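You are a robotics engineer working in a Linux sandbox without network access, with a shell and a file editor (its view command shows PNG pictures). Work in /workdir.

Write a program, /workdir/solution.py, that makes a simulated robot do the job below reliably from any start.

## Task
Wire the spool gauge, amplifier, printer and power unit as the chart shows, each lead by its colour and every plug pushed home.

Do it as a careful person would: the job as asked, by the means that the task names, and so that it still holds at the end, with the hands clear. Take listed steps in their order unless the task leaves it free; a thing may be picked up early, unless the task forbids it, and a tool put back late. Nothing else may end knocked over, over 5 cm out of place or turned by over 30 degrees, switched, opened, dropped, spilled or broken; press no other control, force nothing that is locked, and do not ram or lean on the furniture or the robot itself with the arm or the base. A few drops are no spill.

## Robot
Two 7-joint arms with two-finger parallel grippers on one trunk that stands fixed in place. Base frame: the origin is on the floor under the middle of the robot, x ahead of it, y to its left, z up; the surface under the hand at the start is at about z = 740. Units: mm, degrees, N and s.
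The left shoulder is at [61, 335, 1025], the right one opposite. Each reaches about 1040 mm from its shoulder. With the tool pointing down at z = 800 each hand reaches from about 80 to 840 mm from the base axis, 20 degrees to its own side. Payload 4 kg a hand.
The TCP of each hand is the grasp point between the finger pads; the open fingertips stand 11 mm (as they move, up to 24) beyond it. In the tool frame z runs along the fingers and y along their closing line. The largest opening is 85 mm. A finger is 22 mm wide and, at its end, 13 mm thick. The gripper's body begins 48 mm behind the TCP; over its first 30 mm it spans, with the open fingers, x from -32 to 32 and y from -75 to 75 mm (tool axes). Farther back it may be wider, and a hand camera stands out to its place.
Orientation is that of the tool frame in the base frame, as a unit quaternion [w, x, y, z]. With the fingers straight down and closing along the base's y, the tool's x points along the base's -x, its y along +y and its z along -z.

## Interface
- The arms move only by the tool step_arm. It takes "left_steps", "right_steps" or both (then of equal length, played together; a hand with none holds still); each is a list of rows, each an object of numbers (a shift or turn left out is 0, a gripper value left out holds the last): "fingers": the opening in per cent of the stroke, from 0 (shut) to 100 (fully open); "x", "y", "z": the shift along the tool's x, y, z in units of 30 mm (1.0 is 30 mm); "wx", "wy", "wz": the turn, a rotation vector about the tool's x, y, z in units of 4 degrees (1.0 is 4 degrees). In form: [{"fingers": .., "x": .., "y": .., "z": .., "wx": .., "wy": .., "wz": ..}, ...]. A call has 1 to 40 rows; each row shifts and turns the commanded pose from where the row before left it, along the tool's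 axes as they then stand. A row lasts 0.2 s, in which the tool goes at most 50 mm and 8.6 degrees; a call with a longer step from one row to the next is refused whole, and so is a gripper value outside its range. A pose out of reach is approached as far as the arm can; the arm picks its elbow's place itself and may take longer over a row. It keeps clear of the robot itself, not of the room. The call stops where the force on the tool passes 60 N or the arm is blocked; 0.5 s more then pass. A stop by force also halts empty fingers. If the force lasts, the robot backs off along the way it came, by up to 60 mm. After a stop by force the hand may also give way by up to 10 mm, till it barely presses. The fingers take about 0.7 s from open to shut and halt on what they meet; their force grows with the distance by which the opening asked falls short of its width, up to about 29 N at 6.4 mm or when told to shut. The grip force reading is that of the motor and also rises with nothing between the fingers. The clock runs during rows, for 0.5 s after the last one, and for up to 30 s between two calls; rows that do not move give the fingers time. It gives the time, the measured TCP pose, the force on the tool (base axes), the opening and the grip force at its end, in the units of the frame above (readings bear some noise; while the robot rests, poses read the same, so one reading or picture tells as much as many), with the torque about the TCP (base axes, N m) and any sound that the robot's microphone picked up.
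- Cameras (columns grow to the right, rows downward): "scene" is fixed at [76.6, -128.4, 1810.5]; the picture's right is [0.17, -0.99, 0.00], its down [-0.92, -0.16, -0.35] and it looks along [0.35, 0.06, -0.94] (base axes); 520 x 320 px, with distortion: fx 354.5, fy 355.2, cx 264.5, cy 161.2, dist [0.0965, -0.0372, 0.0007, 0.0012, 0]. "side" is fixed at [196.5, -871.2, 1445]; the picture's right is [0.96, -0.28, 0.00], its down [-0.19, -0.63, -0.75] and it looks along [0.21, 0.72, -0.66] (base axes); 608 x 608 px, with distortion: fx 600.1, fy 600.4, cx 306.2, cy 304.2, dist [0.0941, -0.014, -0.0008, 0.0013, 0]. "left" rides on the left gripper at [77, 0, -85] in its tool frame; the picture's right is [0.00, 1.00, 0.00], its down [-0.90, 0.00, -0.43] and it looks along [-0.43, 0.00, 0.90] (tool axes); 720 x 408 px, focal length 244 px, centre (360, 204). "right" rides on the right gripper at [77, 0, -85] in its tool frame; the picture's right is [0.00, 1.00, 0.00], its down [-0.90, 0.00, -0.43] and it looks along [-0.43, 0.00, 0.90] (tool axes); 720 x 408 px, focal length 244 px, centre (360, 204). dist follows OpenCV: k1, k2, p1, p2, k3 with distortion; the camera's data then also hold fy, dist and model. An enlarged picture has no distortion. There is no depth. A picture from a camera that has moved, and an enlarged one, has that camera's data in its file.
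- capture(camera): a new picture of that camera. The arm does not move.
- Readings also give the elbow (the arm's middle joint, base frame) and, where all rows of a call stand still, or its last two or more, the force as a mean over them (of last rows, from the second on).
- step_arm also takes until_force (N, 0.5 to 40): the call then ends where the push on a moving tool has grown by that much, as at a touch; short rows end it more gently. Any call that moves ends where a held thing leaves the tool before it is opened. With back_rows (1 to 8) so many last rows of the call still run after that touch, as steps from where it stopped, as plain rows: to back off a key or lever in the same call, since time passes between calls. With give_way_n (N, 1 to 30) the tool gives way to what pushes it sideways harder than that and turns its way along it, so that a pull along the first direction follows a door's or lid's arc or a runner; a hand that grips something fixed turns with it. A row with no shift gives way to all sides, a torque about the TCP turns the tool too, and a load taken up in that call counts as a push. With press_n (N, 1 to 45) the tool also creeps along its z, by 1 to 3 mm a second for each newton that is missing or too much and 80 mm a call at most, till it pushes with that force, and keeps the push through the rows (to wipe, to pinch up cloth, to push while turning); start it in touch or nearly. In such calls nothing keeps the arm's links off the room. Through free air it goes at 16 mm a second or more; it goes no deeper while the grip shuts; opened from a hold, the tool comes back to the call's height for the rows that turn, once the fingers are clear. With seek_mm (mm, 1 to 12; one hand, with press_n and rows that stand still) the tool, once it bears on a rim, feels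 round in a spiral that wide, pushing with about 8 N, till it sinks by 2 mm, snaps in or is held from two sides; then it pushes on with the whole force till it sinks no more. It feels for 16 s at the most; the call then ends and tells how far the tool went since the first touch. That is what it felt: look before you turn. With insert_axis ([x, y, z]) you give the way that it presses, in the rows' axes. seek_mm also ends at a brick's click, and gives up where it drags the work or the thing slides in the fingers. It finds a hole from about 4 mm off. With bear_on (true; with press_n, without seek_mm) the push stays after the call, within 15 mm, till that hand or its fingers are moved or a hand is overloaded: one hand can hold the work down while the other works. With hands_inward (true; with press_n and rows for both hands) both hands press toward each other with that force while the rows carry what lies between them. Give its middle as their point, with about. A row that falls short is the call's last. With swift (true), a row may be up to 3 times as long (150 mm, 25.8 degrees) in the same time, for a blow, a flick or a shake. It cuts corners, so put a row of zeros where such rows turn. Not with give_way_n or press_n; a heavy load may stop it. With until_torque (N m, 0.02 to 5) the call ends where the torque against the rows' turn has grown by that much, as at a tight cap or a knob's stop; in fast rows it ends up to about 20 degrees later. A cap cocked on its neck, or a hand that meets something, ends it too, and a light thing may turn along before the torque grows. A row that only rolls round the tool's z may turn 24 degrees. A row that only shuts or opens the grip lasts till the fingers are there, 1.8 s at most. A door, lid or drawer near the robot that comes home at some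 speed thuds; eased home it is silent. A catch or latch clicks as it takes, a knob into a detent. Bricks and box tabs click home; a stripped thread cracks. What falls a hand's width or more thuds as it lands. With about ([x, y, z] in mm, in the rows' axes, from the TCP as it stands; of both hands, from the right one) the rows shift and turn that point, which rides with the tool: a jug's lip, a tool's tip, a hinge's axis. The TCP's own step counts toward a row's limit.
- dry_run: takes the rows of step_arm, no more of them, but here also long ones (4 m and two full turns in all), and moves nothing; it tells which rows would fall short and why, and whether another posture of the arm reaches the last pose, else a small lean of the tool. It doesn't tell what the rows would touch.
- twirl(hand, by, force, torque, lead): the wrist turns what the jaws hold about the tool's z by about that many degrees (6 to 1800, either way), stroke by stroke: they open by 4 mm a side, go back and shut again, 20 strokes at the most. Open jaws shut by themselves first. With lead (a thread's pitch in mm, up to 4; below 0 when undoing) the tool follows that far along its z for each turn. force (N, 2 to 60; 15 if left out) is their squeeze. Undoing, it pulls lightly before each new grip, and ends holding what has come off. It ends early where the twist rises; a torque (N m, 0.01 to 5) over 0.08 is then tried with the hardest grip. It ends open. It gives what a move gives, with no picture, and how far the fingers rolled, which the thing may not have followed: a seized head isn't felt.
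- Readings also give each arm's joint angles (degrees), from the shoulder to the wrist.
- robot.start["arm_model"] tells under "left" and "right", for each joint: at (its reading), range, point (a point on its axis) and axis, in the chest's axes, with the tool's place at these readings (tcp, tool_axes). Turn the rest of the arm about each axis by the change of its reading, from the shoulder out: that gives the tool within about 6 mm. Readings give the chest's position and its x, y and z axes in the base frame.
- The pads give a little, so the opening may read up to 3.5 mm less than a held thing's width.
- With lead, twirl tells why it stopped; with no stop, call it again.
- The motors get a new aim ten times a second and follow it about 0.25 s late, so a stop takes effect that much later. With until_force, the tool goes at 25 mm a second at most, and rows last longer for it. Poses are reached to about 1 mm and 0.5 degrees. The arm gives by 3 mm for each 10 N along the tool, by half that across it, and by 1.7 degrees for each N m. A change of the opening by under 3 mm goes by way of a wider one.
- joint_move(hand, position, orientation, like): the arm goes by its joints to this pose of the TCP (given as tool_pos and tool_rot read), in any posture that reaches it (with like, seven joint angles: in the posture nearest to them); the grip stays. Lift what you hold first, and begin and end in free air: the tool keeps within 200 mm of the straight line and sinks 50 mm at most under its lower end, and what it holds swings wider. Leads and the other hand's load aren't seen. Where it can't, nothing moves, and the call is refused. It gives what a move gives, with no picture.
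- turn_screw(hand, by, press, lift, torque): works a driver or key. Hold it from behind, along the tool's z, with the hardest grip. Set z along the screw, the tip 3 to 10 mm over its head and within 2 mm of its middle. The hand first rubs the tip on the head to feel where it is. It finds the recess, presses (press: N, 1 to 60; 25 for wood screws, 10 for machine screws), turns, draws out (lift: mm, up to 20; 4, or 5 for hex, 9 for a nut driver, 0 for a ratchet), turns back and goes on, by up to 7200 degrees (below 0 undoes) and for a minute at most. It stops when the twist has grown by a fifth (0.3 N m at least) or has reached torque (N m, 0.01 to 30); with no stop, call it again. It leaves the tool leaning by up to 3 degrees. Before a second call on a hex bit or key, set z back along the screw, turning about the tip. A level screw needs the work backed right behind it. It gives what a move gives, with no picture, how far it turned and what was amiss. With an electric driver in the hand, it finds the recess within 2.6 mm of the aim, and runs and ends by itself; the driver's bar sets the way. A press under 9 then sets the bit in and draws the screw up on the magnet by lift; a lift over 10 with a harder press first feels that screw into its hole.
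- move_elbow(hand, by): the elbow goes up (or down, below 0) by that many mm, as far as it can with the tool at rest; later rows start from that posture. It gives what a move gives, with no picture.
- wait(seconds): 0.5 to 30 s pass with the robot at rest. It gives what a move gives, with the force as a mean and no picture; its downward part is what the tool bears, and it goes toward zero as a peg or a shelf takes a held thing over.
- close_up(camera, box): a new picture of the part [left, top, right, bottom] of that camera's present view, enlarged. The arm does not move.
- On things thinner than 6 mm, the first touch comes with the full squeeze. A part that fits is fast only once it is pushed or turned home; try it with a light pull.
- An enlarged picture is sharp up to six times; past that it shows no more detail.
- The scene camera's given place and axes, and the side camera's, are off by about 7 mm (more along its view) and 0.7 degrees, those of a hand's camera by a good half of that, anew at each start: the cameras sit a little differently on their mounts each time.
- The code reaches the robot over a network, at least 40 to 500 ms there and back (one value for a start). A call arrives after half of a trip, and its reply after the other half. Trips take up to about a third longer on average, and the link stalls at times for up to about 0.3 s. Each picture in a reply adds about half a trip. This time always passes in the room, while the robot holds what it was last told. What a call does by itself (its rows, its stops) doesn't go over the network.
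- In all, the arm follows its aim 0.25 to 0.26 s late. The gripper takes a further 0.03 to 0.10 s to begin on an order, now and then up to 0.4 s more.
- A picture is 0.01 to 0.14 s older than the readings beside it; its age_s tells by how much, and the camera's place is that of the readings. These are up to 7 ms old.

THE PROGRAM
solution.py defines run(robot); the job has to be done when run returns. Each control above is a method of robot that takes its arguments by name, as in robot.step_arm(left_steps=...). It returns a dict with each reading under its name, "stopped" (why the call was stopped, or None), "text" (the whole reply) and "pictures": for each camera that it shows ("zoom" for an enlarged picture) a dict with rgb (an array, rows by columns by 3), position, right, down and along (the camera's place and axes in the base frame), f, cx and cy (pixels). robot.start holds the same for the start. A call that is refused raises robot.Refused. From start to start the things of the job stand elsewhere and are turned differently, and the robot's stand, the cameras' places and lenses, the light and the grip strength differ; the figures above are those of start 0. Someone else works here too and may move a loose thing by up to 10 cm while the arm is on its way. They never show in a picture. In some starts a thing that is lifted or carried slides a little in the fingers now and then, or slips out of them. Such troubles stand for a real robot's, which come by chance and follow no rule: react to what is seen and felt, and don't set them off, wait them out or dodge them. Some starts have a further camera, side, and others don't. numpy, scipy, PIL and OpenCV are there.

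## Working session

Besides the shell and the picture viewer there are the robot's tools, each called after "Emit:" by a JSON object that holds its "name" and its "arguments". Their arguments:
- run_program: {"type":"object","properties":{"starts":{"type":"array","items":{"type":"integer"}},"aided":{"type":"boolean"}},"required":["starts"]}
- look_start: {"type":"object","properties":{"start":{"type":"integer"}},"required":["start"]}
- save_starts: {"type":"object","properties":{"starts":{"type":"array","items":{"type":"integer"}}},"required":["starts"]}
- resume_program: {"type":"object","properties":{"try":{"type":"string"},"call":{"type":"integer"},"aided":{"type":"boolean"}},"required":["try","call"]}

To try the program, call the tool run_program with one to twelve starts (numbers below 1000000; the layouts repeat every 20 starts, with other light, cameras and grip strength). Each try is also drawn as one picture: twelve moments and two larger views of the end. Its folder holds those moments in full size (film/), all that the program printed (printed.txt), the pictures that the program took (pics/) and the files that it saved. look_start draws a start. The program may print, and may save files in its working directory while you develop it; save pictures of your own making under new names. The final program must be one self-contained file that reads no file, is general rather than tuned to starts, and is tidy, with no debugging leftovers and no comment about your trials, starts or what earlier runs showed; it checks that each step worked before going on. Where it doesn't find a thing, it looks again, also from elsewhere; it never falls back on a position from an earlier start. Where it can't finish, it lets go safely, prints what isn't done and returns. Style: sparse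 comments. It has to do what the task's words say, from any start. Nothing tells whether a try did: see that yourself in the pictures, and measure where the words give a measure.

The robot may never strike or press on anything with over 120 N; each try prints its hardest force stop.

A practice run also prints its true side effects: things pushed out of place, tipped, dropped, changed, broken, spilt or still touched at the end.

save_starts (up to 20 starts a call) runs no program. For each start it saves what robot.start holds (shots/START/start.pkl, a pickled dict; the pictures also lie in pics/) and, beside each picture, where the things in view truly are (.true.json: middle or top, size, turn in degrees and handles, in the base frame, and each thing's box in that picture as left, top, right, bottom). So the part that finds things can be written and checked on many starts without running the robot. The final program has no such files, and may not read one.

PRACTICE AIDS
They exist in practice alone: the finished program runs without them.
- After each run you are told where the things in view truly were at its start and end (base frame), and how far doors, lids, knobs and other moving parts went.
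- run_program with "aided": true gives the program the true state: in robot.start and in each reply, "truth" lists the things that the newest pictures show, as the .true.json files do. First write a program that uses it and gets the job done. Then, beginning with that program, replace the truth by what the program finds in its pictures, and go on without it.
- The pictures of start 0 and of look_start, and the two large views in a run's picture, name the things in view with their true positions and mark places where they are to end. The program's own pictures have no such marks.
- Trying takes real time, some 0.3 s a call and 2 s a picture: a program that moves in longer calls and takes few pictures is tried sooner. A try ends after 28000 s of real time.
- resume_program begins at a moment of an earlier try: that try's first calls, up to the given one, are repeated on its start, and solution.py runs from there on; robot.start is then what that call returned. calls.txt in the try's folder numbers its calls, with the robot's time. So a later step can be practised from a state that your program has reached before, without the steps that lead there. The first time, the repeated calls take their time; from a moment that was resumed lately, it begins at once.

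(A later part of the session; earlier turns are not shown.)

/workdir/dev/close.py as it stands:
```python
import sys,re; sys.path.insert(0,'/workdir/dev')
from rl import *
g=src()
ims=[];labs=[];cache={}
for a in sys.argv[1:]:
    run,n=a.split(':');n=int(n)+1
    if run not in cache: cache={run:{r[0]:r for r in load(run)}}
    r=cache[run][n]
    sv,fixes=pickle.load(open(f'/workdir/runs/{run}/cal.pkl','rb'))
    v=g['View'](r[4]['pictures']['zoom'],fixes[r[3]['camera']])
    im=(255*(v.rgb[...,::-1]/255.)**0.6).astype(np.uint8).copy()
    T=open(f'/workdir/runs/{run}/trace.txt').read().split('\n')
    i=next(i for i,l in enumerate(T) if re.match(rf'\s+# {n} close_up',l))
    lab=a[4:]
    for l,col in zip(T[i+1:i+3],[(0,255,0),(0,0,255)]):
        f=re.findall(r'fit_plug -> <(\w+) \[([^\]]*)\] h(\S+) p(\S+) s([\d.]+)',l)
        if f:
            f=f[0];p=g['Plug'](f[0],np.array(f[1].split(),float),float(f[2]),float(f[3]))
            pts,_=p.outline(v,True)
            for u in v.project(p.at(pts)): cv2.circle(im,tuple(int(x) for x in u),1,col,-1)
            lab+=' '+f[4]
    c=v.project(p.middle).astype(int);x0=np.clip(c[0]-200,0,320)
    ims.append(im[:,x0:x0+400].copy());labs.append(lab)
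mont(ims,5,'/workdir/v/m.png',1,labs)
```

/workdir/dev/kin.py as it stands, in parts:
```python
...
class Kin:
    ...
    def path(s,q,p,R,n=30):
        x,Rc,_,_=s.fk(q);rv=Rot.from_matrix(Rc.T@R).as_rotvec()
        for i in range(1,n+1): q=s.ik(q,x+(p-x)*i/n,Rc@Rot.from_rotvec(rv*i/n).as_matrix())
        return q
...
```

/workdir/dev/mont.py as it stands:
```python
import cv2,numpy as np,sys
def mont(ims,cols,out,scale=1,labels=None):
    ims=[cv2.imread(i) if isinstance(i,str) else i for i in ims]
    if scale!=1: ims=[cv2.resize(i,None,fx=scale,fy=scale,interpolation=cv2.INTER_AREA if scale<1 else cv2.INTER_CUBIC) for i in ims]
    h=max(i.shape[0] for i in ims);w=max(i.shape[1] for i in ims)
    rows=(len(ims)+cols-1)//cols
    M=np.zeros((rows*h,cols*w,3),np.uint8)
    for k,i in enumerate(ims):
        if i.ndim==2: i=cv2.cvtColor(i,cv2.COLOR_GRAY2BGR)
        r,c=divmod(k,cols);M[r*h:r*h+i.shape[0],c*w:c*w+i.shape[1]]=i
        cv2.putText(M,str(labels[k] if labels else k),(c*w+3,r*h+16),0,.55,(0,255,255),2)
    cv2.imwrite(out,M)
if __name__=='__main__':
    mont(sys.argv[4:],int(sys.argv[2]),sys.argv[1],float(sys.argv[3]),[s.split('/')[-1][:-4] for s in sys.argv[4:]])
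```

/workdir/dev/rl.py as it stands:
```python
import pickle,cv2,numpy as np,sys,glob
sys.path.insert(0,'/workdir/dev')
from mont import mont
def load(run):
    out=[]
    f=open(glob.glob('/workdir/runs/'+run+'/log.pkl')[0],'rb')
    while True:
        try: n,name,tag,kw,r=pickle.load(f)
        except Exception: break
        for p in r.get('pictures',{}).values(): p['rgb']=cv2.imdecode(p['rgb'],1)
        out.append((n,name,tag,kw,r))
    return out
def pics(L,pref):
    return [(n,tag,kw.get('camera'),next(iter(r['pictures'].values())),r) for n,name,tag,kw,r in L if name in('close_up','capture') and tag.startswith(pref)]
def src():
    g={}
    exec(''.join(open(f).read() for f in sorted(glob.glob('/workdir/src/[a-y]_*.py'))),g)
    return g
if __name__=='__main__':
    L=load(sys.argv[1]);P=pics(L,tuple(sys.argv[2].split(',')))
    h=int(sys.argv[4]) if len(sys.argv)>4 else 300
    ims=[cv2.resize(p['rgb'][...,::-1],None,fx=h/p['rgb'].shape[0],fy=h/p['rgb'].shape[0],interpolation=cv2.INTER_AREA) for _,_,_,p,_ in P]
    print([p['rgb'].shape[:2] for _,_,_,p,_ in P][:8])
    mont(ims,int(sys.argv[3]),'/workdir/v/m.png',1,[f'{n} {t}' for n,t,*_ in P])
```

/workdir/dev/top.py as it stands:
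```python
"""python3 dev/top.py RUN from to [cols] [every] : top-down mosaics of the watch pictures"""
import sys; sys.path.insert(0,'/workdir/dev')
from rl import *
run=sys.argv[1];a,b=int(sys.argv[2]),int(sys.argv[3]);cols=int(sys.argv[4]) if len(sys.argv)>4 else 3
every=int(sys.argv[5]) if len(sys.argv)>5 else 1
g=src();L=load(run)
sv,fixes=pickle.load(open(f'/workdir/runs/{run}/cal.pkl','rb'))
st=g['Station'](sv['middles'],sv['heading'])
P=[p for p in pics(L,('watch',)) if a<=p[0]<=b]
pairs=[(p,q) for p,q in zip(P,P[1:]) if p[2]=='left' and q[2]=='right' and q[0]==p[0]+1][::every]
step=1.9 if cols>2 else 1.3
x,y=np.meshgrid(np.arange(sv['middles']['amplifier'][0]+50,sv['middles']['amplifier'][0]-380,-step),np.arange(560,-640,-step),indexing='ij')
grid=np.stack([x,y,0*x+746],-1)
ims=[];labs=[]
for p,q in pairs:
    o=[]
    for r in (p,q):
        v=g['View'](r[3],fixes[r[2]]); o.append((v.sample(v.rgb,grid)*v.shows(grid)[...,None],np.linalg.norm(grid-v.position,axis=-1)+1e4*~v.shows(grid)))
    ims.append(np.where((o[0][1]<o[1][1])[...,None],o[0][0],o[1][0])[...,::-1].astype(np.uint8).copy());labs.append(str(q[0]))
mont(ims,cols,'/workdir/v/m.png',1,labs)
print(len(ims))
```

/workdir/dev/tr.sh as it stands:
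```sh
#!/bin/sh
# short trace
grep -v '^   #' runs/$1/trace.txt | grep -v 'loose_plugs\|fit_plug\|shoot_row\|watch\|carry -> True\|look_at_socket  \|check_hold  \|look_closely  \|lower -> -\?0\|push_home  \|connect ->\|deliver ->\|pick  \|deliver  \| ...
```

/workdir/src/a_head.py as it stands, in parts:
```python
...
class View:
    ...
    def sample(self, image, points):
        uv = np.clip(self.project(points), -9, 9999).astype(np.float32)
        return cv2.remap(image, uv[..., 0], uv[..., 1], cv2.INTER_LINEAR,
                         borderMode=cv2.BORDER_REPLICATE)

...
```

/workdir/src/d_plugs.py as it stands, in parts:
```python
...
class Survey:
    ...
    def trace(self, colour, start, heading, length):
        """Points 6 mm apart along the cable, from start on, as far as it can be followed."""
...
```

View /workdir/v/m.png

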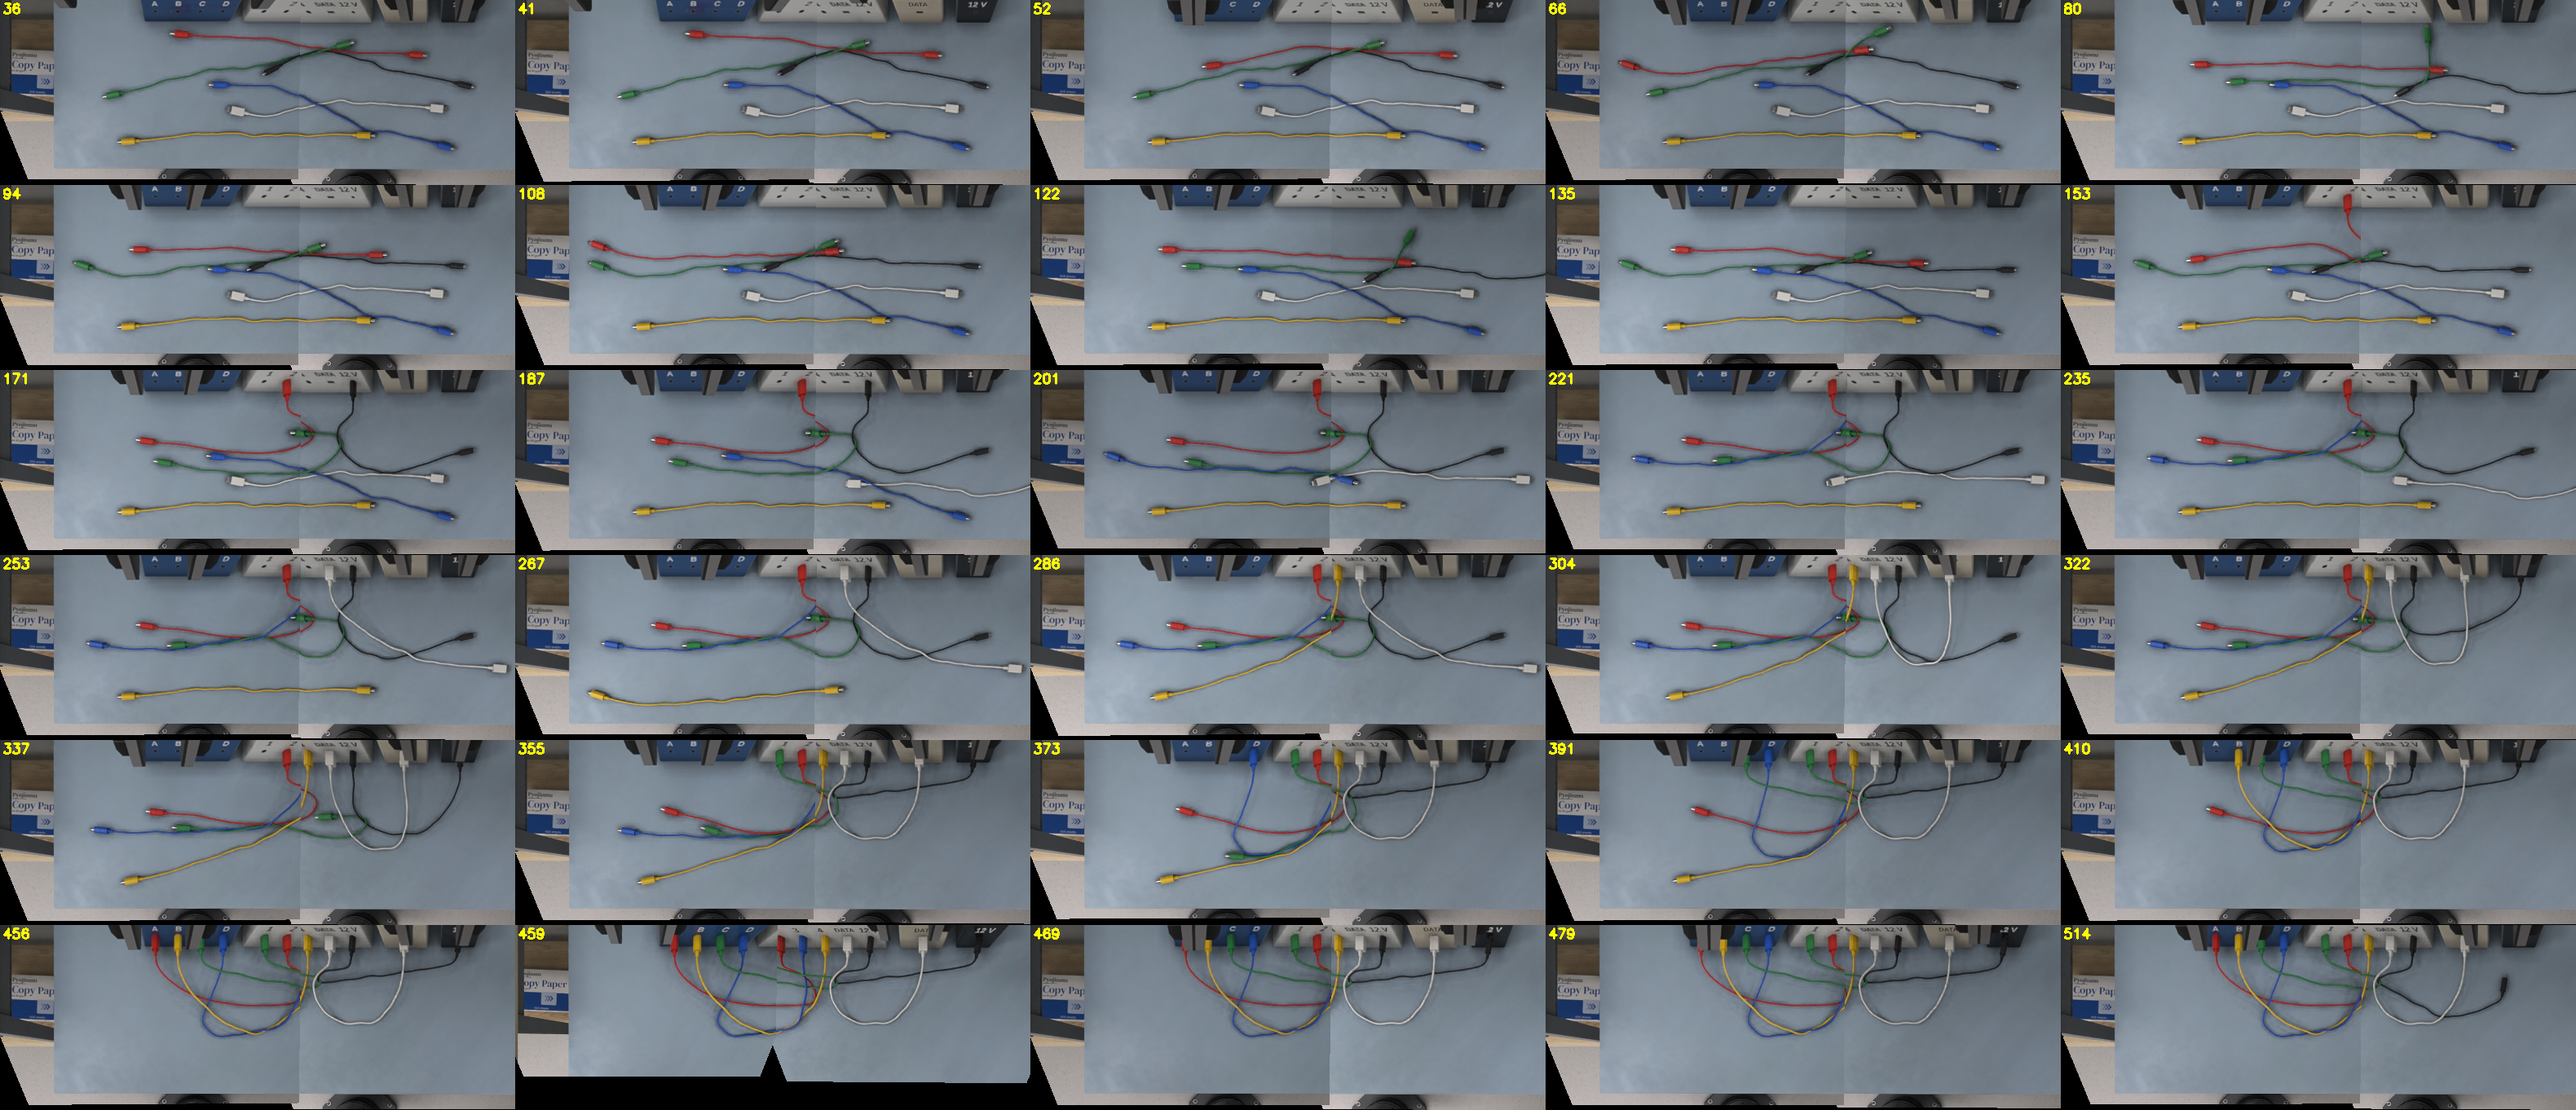

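```bash
cd /workdir && cat > dev/zoom.py <<'E'
"""python3 dev/zoom.py cols RUN:call:x:y:side ... : crops of watch pictures"""
import sys; sys.path.insert(0,'/workdir/dev')
from rl import *
g=src();ims=[];labs=[];cache={}
for a in sys.argv[2:]:
    run,n,x,y,side=a.split(':');n=int(n)
    if run not in cache: cache={run:load(run)}
    p=[p for p in pics(cache[run],('watch',)) if p[0]<=n and p[2][0]==side][-1]
    sv,fixes=pickle.load(open(f'/workdir/runs/{run}/cal.pkl','rb'))
    v=g['View'](p[3],fixes[p[2]])
    X,Y=np.meshgrid(np.arange(float(x)+80,float(x)-80,-0.5),np.arange(float(y)+170,float(y)-170,-0.5),indexing='ij')
    im=v.sample(v.rgb,np.stack([X,Y,0*X+745],-1))
    ims.append((255*(im[...,::-1]/255.)**0.7).astype(np.uint8).copy());labs.append(a)
mont(ims,int(sys.argv[1]),'/workdir/v/m.png',1,labs)
E
python3 dev/zoom.py 3 010_start43:{41,66,80,94,108,122,135,153,171}:520:-170:r; grep -B7 '^\. \[\(135\|153\) ' runs/010_start43/trace.txt | cut -c1-100; python3 - <<'E'
import re,glob,collections,numpy as np
S=collections.defaultdict(list)
for f in glob.glob('/workdir/runs/0[01][09]_*/trace.txt'):
    T=open(f).read().split('\n');key=None
    for l in T:
        m=re.search(r'\] look_at_socket +\w+ (\w+) \((.*)\)',l)
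        if m: key=(m[1],m[2].split()[0])
        elif key and 'fit_plug' in l: S[key].append(float(re.search(r's([\d.]+)>',l)[1]))
        elif 'look_at_socket ->' in l: key=None
for k,v in sorted(S.items()): print(k,len(v),np.sort(v)[:8],np.median(v))
E
```

```text
.   loose_plugs -> {('amplifier', '12 V'):<black [494.  -46.8 746.8] h105 p0.0 s0.95> ('power unit',
   # steps red [(182, 2), (2952, 2)]
   # steps yellow [(272, 1), (605, 2), (2904, 2)]
   # steps green [(1181, 2), (2856, 2)]
   # steps blue [(270, 1), (629, 2), (2808, 2)]
   # steps white [(204, 1), (1590, 2), (2830, 2)]
   # steps black [(1184, 2), (2950, 2)]
. [135 251s] connect  <red [ 510.5 -306.4  747.7] h-90 p0.0 s1.05> (amplifier 2)
--
.   loose_plugs -> {('amplifier', '12 V'):<black [494.  -48.8 746.8] h110 p0.0 s1.01> ('power unit',
   # steps red [(2952, 2)]
   # steps yellow [(271, 1), (603, 2), (2904, 2)]
   # steps green [(1181, 2), (2856, 2)]
   # steps blue [(268, 1), (629, 2), (2808, 2)]
   # steps white [(205, 1), (1591, 2), (2830, 2)]
   # steps black [(184, 2), (2950, 2)]
. [153 283s] connect  <black [494.  -48.8 746.8] h110 p0.0 s1.01> (amplifier 12 V)
('black', 'amplifier') 56 [0.23 0.27 0.98 1.   1.02 1.02 1.04 1.04] 1.1150000000000002
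('black', 'power') 50 [0.43 0.52 0.83 0.84 0.85 0.86 0.87 0.88] 0.9
('blue', 'amplifier') 54 [1.08 1.08 1.1  1.1  1.14 1.14 1.14 1.15] 1.18
('blue', 'gauge') 52 [0.96 0.97 0.99 0.99 1.   1.01 1.02 1.02] 1.06
('green', 'amplifier') 55 [0.14 0.17 1.11 1.13 1.13 1.14 1.14 1.14] 1.22
('green', 'gauge') 52 [1.2  1.22 1.22 1.22 1.23 1.23 1.23 1.23] 1.255
('red', 'amplifier') 54 [0.93 1.   1.08 1.08 1.16 1.17 1.17 1.18] 1.225
('red', 'gauge') 52 [1.22 1.22 1.22 1.23 1.23 1.24 1.24 1.25] 1.27
('white', 'amplifier') 51 [0.71 0.71 0.79 0.8  0.8  0.81 0.81 0.81] 0.86
('white', 'printer') 52 [0.14 0.19 0.8  0.81 0.82 0.82 0.82 0.82] 0.845
('yellow', 'amplifier') 54 [1.15 1.15 1.19 1.2  1.21 1.21 1.21 1.21] 1.25
('yellow', 'gauge') 52 [1.15 1.15 1.25 1.25 1.26 1.26 1.26 1.26] 1.275
```

View /workdir/v/m.png

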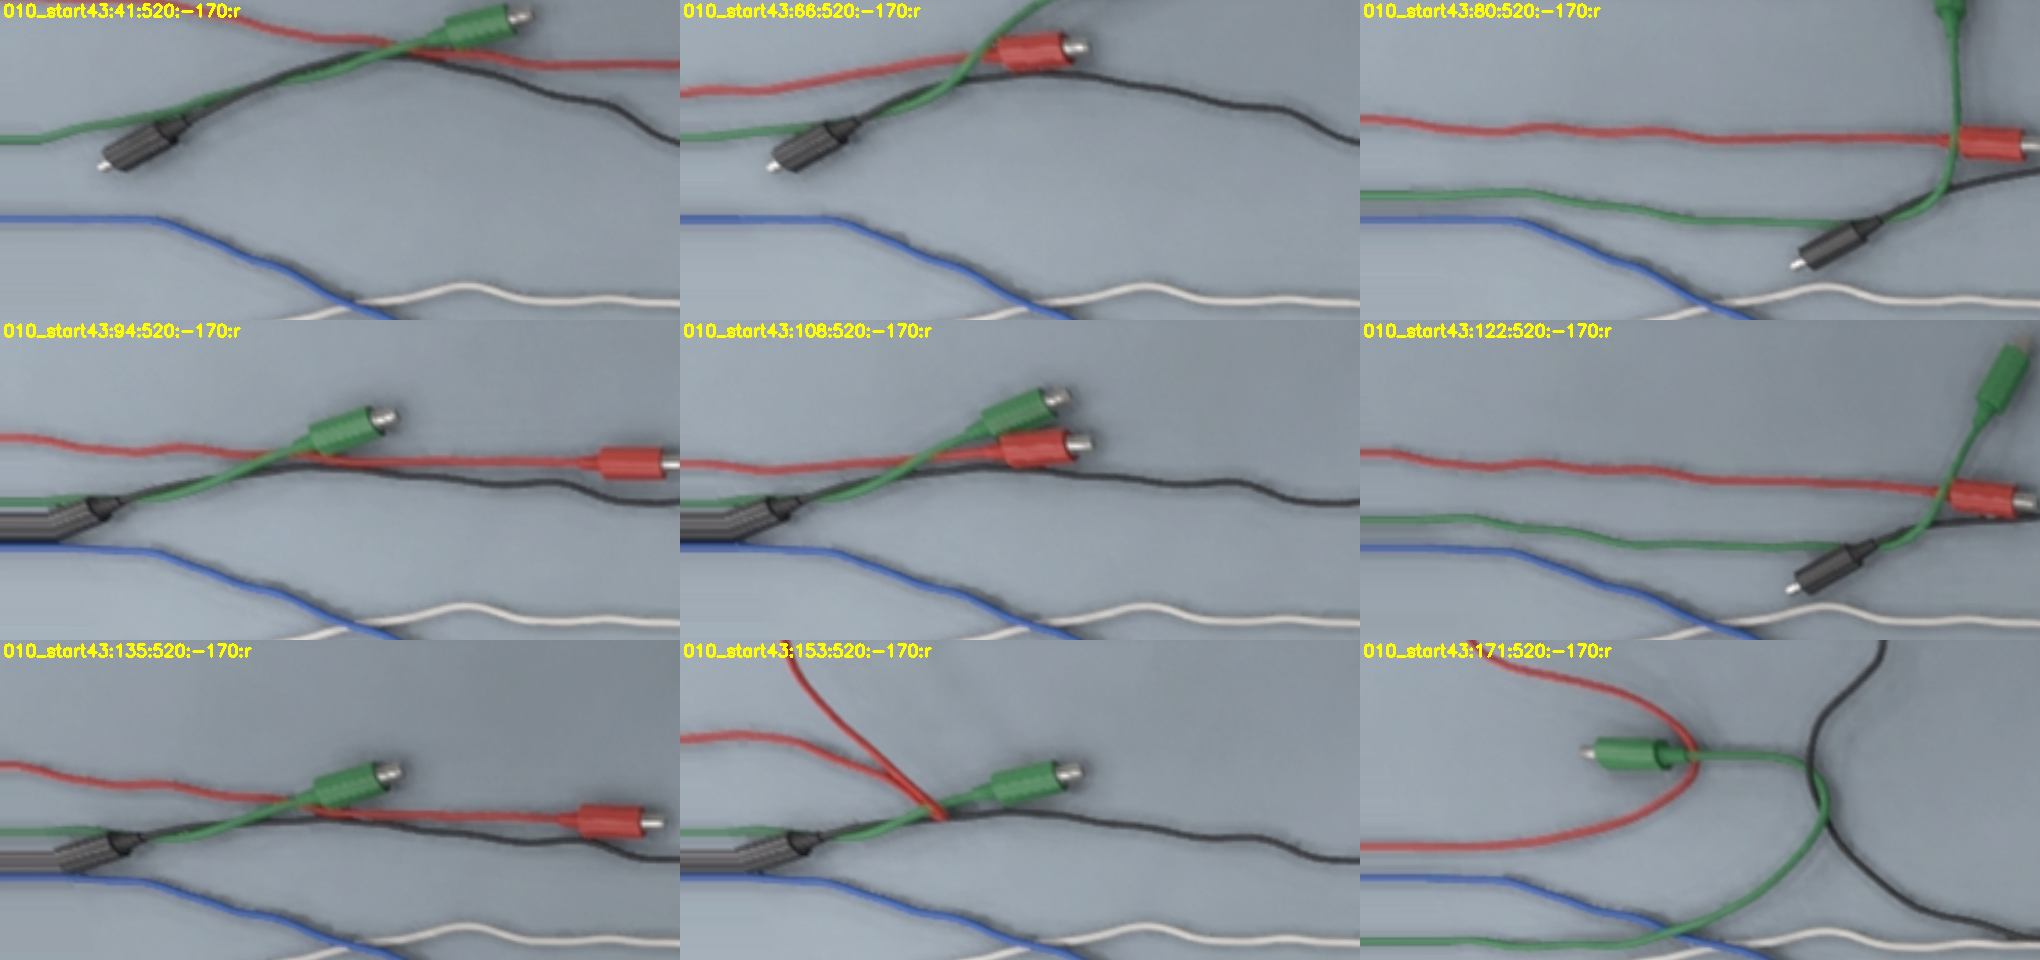

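```bash
cd /workdir && dev/tr.sh 010_start54 | grep '^\. \[\|tow -\|rake -\|set_aside\|None\|False\|reseat' | grep -v 'draw_out ->' | tail -n +3| cut -c1-70 | paste -sd' ' | sed 's/ \. \[/\n[/g' | cut -c1-170; python3 dev/top.py 010_start54 30 560 6 1
```

```text
. [44 97s] draw_out <red [519.5 251.8 747.7] h95 s1.05>
[59 124s] draw_out <white [ 542. -628.5 746.2] h-90 s1.05>
[73 151s] draw_out <black [ 467.1 -595.1 746.8] h-105 s0.88>
[87 177s] draw_out <red [527.6 174.8 747.7] h90 s1.04> .. finger_lift -> None ... tow -> True
[101 205s] draw_out <red [523. 121. 747.7] h100 s1.05>
[117 234s] draw_out <black [ 480. -647.4 746.8] h-105 s0.91>
[131 259s] connect <red [ 542.5 -321.2 747.7] h-90 s1.05> (amplifier .. finger_lift -> None ... tow -> True
[145 284s] connect <red [ 548.8 -236. 747.7] h-85 s1.05> (amplifier 
[163 318s] connect <black [ 534.3 -285.5 746.8] h75 s0.94> (amplifie .. finger_lift -> None .... may_back_up -> False ... tow -> True
[177 344s] connect <black [ 550.8 -233.2 746.8] h70 s1.01> (amplifie
[195 377s] connect <white [ 513.7 -309.4 746.2] h80 s1.05> (amplifie
[213 410s] draw_out <green [488. 57.1 747.7] h75 s1.04>
[226 434s] connect <green [ 401.3 -228.3 747.7] h-100 s0.96> (amplif ... carry -> False
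[238 463s] connect <green [ 558.5 -112.8 747.7] h-15 s1.05> (amplifi .. pick -> None
[250 487s] connect <green [ 559.2 -112.7 747.7] h-15 s1.05> (amplifi .... may_back_up -> False ... tow -> True
[261 511s] connect <green [ 561.7 -116.5 747.7] h-15 s1.04> (amplifi
[279 543s] draw_out <yellow [503.1 177.3 747.7] h50 s1.02>
[293 566s] draw_out <blue [504.1 -38.9 747.7] h160 s0.93> .. finger_lift -> None ... tow -> True
[309 599s] draw_out <blue [522.8 -94. 747.7] h135 s0.94>
[335 654s] connect <blue [ 521.4 -159.2 747.7] h-90 s1.04> (amplifie
[353 687s] connect <yellow [481.7 67.8 747.7] h-90 s1.03> (amplifier .. pick -> None
[365 709s] connect <yellow [483.7 69.1 747.7] h-85 s1.02> (amplifier ... tow -> True
[375 725s] connect <yellow [483. 69.8 747.7] h-85 s1.02> (amplifier  .. pick -> None
[387 747s] connect <yellow [483.7 68.3 747.7] h-85 s1.02> (amplifier ... tow -> True
[398 769s] connect <yellow [504.5 239.1 747.7] h-15 s0.88> (gauge B) .. finger_lift -> None ... tow -> True
[412 794s] connect <yellow [447. 266.9 747.7] h-50 s0.87> (gauge B) .. pick -> None
[422 811s] connect <yellow [474.3 127.1 747.7] h-85 s1.04> (amplifie
[440 844s] connect <blue [478.9 210.6 747.7] h60 s1.05> (gauge D) .. pick -> None
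[452 863s] connect <blue [478.2 209.9 747.7] h60 s1.05> (gauge D) ... tow -> True
[462 878s] connect <blue [478.2 209.9 747.7] h60 s1.05> (gauge D)
[481 910s] connect <white [ 519.5 -669.7 746.2] h-75 s1.05> (printer
[499 944s] connect <green [440.7 228.7 747.7] h35 s1.05> (gauge C)
[517 974s] connect <yellow [383.6 160. 747.7] h165 s1.02> (gauge B)
[536 1013s] connect <black [ 463.3 -663.4 746.8] h-80 s1.02> (power 
[554 1046s] connect <red [530.8 288. 747.7] h60 s1.05> (gauge A)
[569 1073s] inspect_all 
36
```

View /workdir/v/m.png

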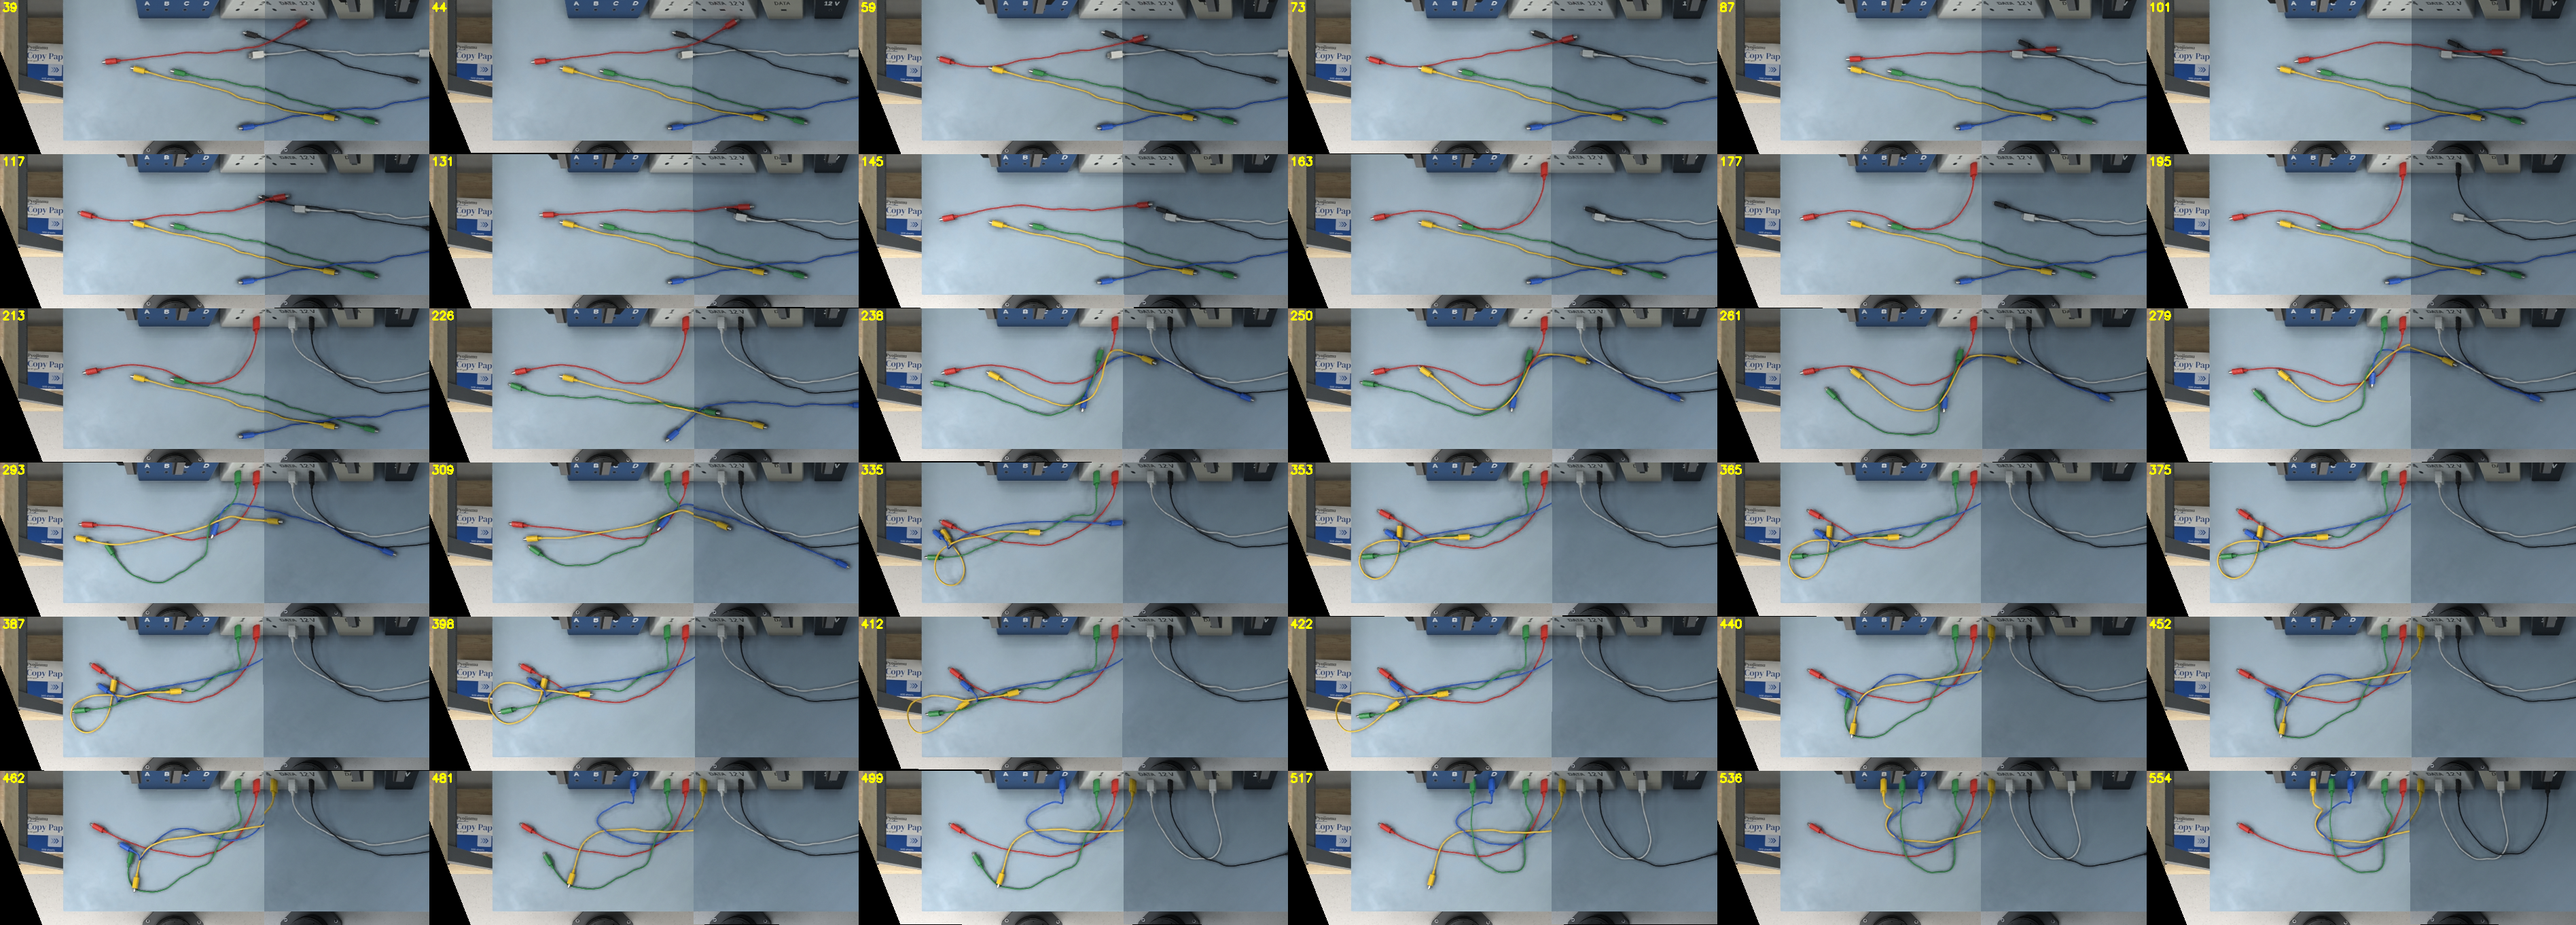

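```bash
cd /workdir && cat > dev/picks.py <<'E'
import sys,re,glob
out=[]
for pat in sys.argv[1:]:
  for f in sorted(glob.glob(f'/workdir/runs/{pat}_*/trace.txt')):
    T=open(f).read().split('\n');run=f.split('/')[-2]
    for i,l in enumerate(T):
        m=re.search(r'\[(\d+) \d+s\] pick +(\w+) <(\w+) .*> ([\d.]+)',l)
        if m: j=i;a=m
        if 'pick -> None' in l:
            ev=[]
            for x in T[j+1:i]:
                k=re.search(r'lower -> (\S+)',x)
                if k: ev.append('low'+k[1])
                k=re.search(r' w([\d.]+) ',x)
                if k and (not ev or 'w'+k[1] not in ev): ev.append('w'+k[1])
            print(run,int(a[1])-1,a[3],'lift',a[4],*ev,file=sys.stderr);out.append(f'{run}:{int(a[1])-1}')
print(*out)
E
python3 dev/close.py $(python3 dev/picks.py 009 010 | cut -d' ' -f1-20)
```

```text
009_start12 70 red lift 0.0 w24.8 low7.9
009_start21 139 green lift 4.0 w24.7 low3.4
009_start21 185 green lift 4.0 w24.8 low6.8
009_start23 163 green lift 4.0 w24.8 low3.0
009_start24 95 red lift 4.0 w24.3 low5.9
009_start34 160 black lift 4.0 w22.6 low-0.4 w2.0 w22.7
010_start40 128 black lift 4.0 w22.3 low3.3
010_start40 168 black lift 4.0 w23.1 low4.4
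010_start40 435 white lift 4.0 w26.7 low3.2 w21.4
010_start40 481 white lift 0.0 w26.6 low8.0
010_start40 521 white lift 4.0 w27.0 low6.9
010_start40 771 white lift 0.0 w26.9 low12.1
010_start45 310 green lift 4.0 w24.4 low0.9 w16.4 w24.5
010_start51 80 red lift 0.0 w24.1 low5.6
010_start54 240 green lift 4.0 w23.9 low0.1 w16.9 w24.8
010_start54 355 yellow lift 4.0 w24.8 low1.4 w16.0 w23.9
010_start54 377 yellow lift 4.0 w24.1 low0.7 w16.0 w25.0
010_start54 414 yellow lift 4.0 w24.1 low2.7
010_start54 442 blue lift 4.0 w24.1 low1.1 w16.1 w24.8
```

View /workdir/v/m.png

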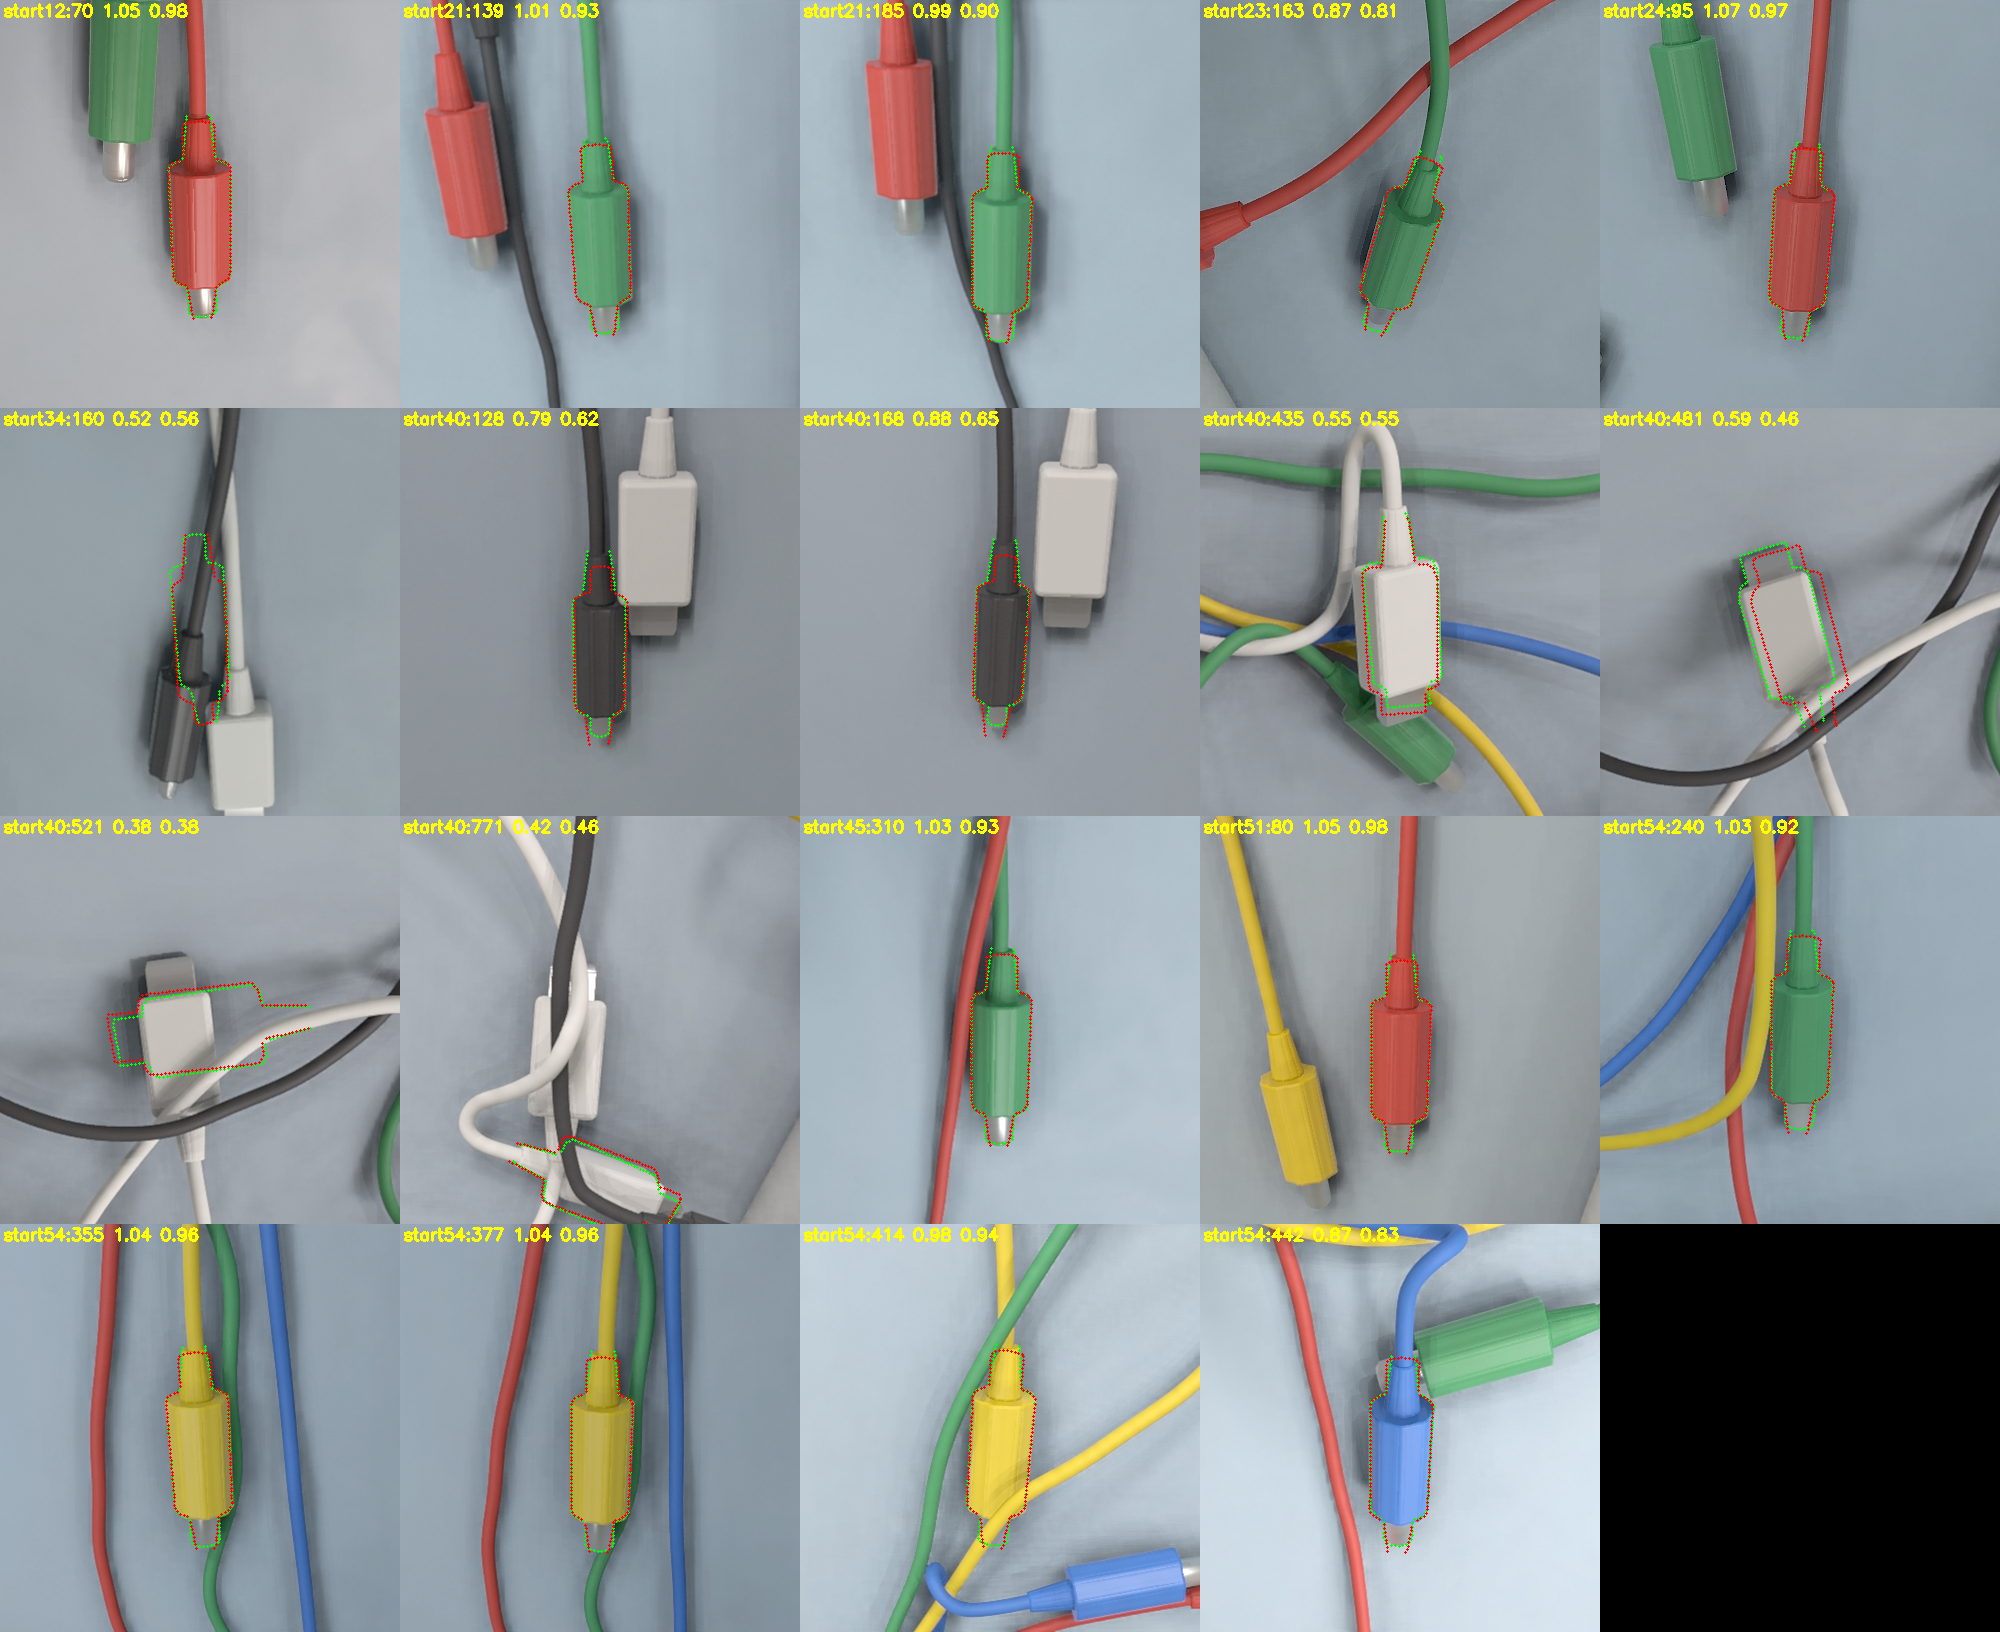

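```bash
cd /workdir && grep -n -B6 -A16 'heard: pop' runs/010_start53/trace.txt | grep -v dry_run | cut -c1-170 | sed 's/  */ /g' | head -12; grep -A400 'inspect_all' runs/010_start53/trace.txt | grep -B7 -A3 'reseat' | cut -c1-150| sed 's/  */ /g' | head -24; grep 'look_at_socket ->.*\(black\|white\)' runs/010_start53/trace.txt; grep -B9 'look_at_socket -> None' runs/010_start43/trace.txt | cut -c1-150; python3 - <<'E'
import sys; sys.path.insert(0,'/workdir/dev')
from rl import *
ims=[];labs=[]
for run,sel in [('010_start43',slice(1,None)),('010_start53',slice(0,None))]:
    P=pics(load(run),('look_at_socket black',))[sel][:6]
    for p in P: ims.append((255*(p[3]['rgb'][...,::-1]/255.)**0.6).astype(np.uint8)[:,160:560].copy());labs.append(run[4:]+' '+str(p[0]))
mont(ims,6,'/workdir/v/m.png',1,labs)
E
```

```text
1074-.. [384 679s] reseat right <black [ 621.8 -224.2 780.3] h-4 p0.6 s1.05> (amplifier 12 V)
1075- # 385 step_arm 680.4 r [609.9, -225.0, 882.1] F[-0.2, -0.2, 0.1] w22.4 q[-21, 55, -66, 84, -121, -69, -53] 
1076- # 386 step_arm 682.0 r [614.6, -225.0, 821.1] F[-0.2, 0.0, 0.1] w22.4 q[-19, 59, -61, 86, -117, -63, -58] 
1077- # 387 step_arm 684.2 r [615.0, -223.1, 797.1] F[-0.1, 0.3, 0.6] w22.4 q[-18, 61, -60, 87, -115, -61, -61] 
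1078-... lower -> -0.5
1079- # 388 step_arm 685.5 r [615.0, -223.0, 797.3] F[0.8, -0.1, -0.3] w13.7 q[-18, 61, -60, 87, -115, -61, -61] 
1080: # 389 step_arm 687.1 r [594.0, -222.7, 796.9] F[-0.2, 0.2, -0.1] w13.7 q[-19, 60, -60, 92, -114, -59, -64] ['heard: pop']
1081-... [389 687s] deliver <r hold [-4.4 0. 17.8] lt7.4> (amplifier 12 V)
1082- # 390 step_arm 689.1 r [543.5, -223.8, 832.6] F[0.2, -0.5, 0.8] w13.7 q[-23, 54, -64, 100, -117, -59, -64] 
1083-.... carry -> True
1084-.... [390 689s] check_hold <r hold [-4.4 0. 17.8] lt7.4>
1085- # 391 close_up right check_hold black
... fit_plug -> <white [ 624.5 -335.4 780.4] h0 p-0.5 s0.85> <white [ 624.1 -335.4 780.4] h-0 p0.0 s0.00>
.. look_at_socket -> <white [ 624.5 -335.4 780.4] h0 p-0.5 s0.85>
.. [382 676s] look_at_socket right black (amplifier 12 V)
 # 383 step_arm 678.6 r [609.9, -225.0, 882.2] F[-0.4, 0.6, 0.3] w24.6 q[-21, 55, -66, 84, -121, -69, -53] 
 # 384 close_up right look_at_socket black
... fit_plug -> <black [ 621.8 -224.2 780.3] h-4 p0.6 s1.05> <black [ 624.6 -224.8 780.4] h-0 p0.0 s0.00>
.. look_at_socket -> <black [ 621.8 -224.2 780.3] h-4 p0.6 s1.05>
.. [384 679s] reseat right <black [ 621.8 -224.2 780.3] h-4 p0.6 s1.05> (amplifier 12 V)
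 # 385 step_arm 680.4 r [609.9, -225.0, 882.1] F[-0.2, -0.2, 0.1] w22.4 q[-21, 55, -66, 84, -121, -69, -53] 
 # 386 step_arm 682.0 r [614.6, -225.0, 821.1] F[-0.2, 0.0, 0.1] w22.4 q[-19, 59, -61, 86, -117, -63, -58] 
 # 387 step_arm 684.2 r [615.0, -223.1, 797.1] F[-0.1, 0.3, 0.6] w22.4 q[-18, 61, -60, 87, -115, -61, -61] 
...   look_at_socket -> <black [ 624.3 -225.3  780.4] h-1 p0.8 s1.17>
...   look_at_socket -> <white [ 624.5 -176.9  780.3] h-0 p-0.8 s0.84>
...   look_at_socket -> <white [ 624.8 -335.3  780.3] h-0 p-0.7 s0.84>
...   look_at_socket -> <black [ 624.4 -455.2  780.4] h0 p0.1 s0.92>
..   look_at_socket -> <black [ 624.6 -455.1  780.4] h0 p0.3 s0.94>
..   look_at_socket -> <white [ 624.5 -335.4  780.4] h0 p-0.5 s0.85>
..   look_at_socket -> <black [ 621.8 -224.2  780.3] h-4 p0.6 s1.05>
....   look_at_socket -> <black [ 624.5 -225.6  780.3] h-0 p0.3 s1.14>
..   look_at_socket -> <white [ 624.1 -176.8  780.1] h0 p-0.8 s0.92>
..   look_at_socket -> <black [ 624.5 -455.4  780.4] h0 p0.0 s0.94>
..   look_at_socket -> <white [ 624.2 -335.5  780.3] h1 p-0.6 s0.85>
..   look_at_socket -> <black [ 624.6 -225.7  780.4] h-0 p0.5 s1.14>
..   look_at_socket -> <white [ 624.2 -177.2  780.2] h0 p-0.6 s0.89>
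..   look_at_socket -> <blue [625.7  53.3 780.6] h1 p0.1 s1.08>
   # 435 step_arm 809.0 l [401.2, 521.0, 1093.9] F[0.7, -0.1, -0.2] w24.6 q[-79, 37, -92, 84, -143, -96, -9] 
.. [435 809s] look_at_socket  right black (power unit 12 V)
   # 436 step_arm 811.8 r [607.4, -506.5, 880.0] F[-0.5, 0.0, -0.3] w24.8 q[-52, 62, -76, 80, -116, -74, -23] 
   # 437 close_up right look_at_socket black
...   fit_plug -> <black [ 634.2 -503.8  780.5] h-1 p0.2 s0.43> <black [ 623.6 -505.4  780.5] h-0 p0.0 s0.00>
   # 438 step_arm 814.1 r [640.0, -469.4, 881.1] F[-0.1, -0.2, 0.5] w24.8 q[-45, 63, -75, 75, -115, -76, -26] 
   # 439 close_up right look_at_socket black
...   fit_plug -> <black [ 623.2 -501.7  780.6] h-9 p1.1 s0.52> <black [ 623.6 -505.4  780.5] h-0 p0.0 s0.00>
..   look_at_socket -> None
```

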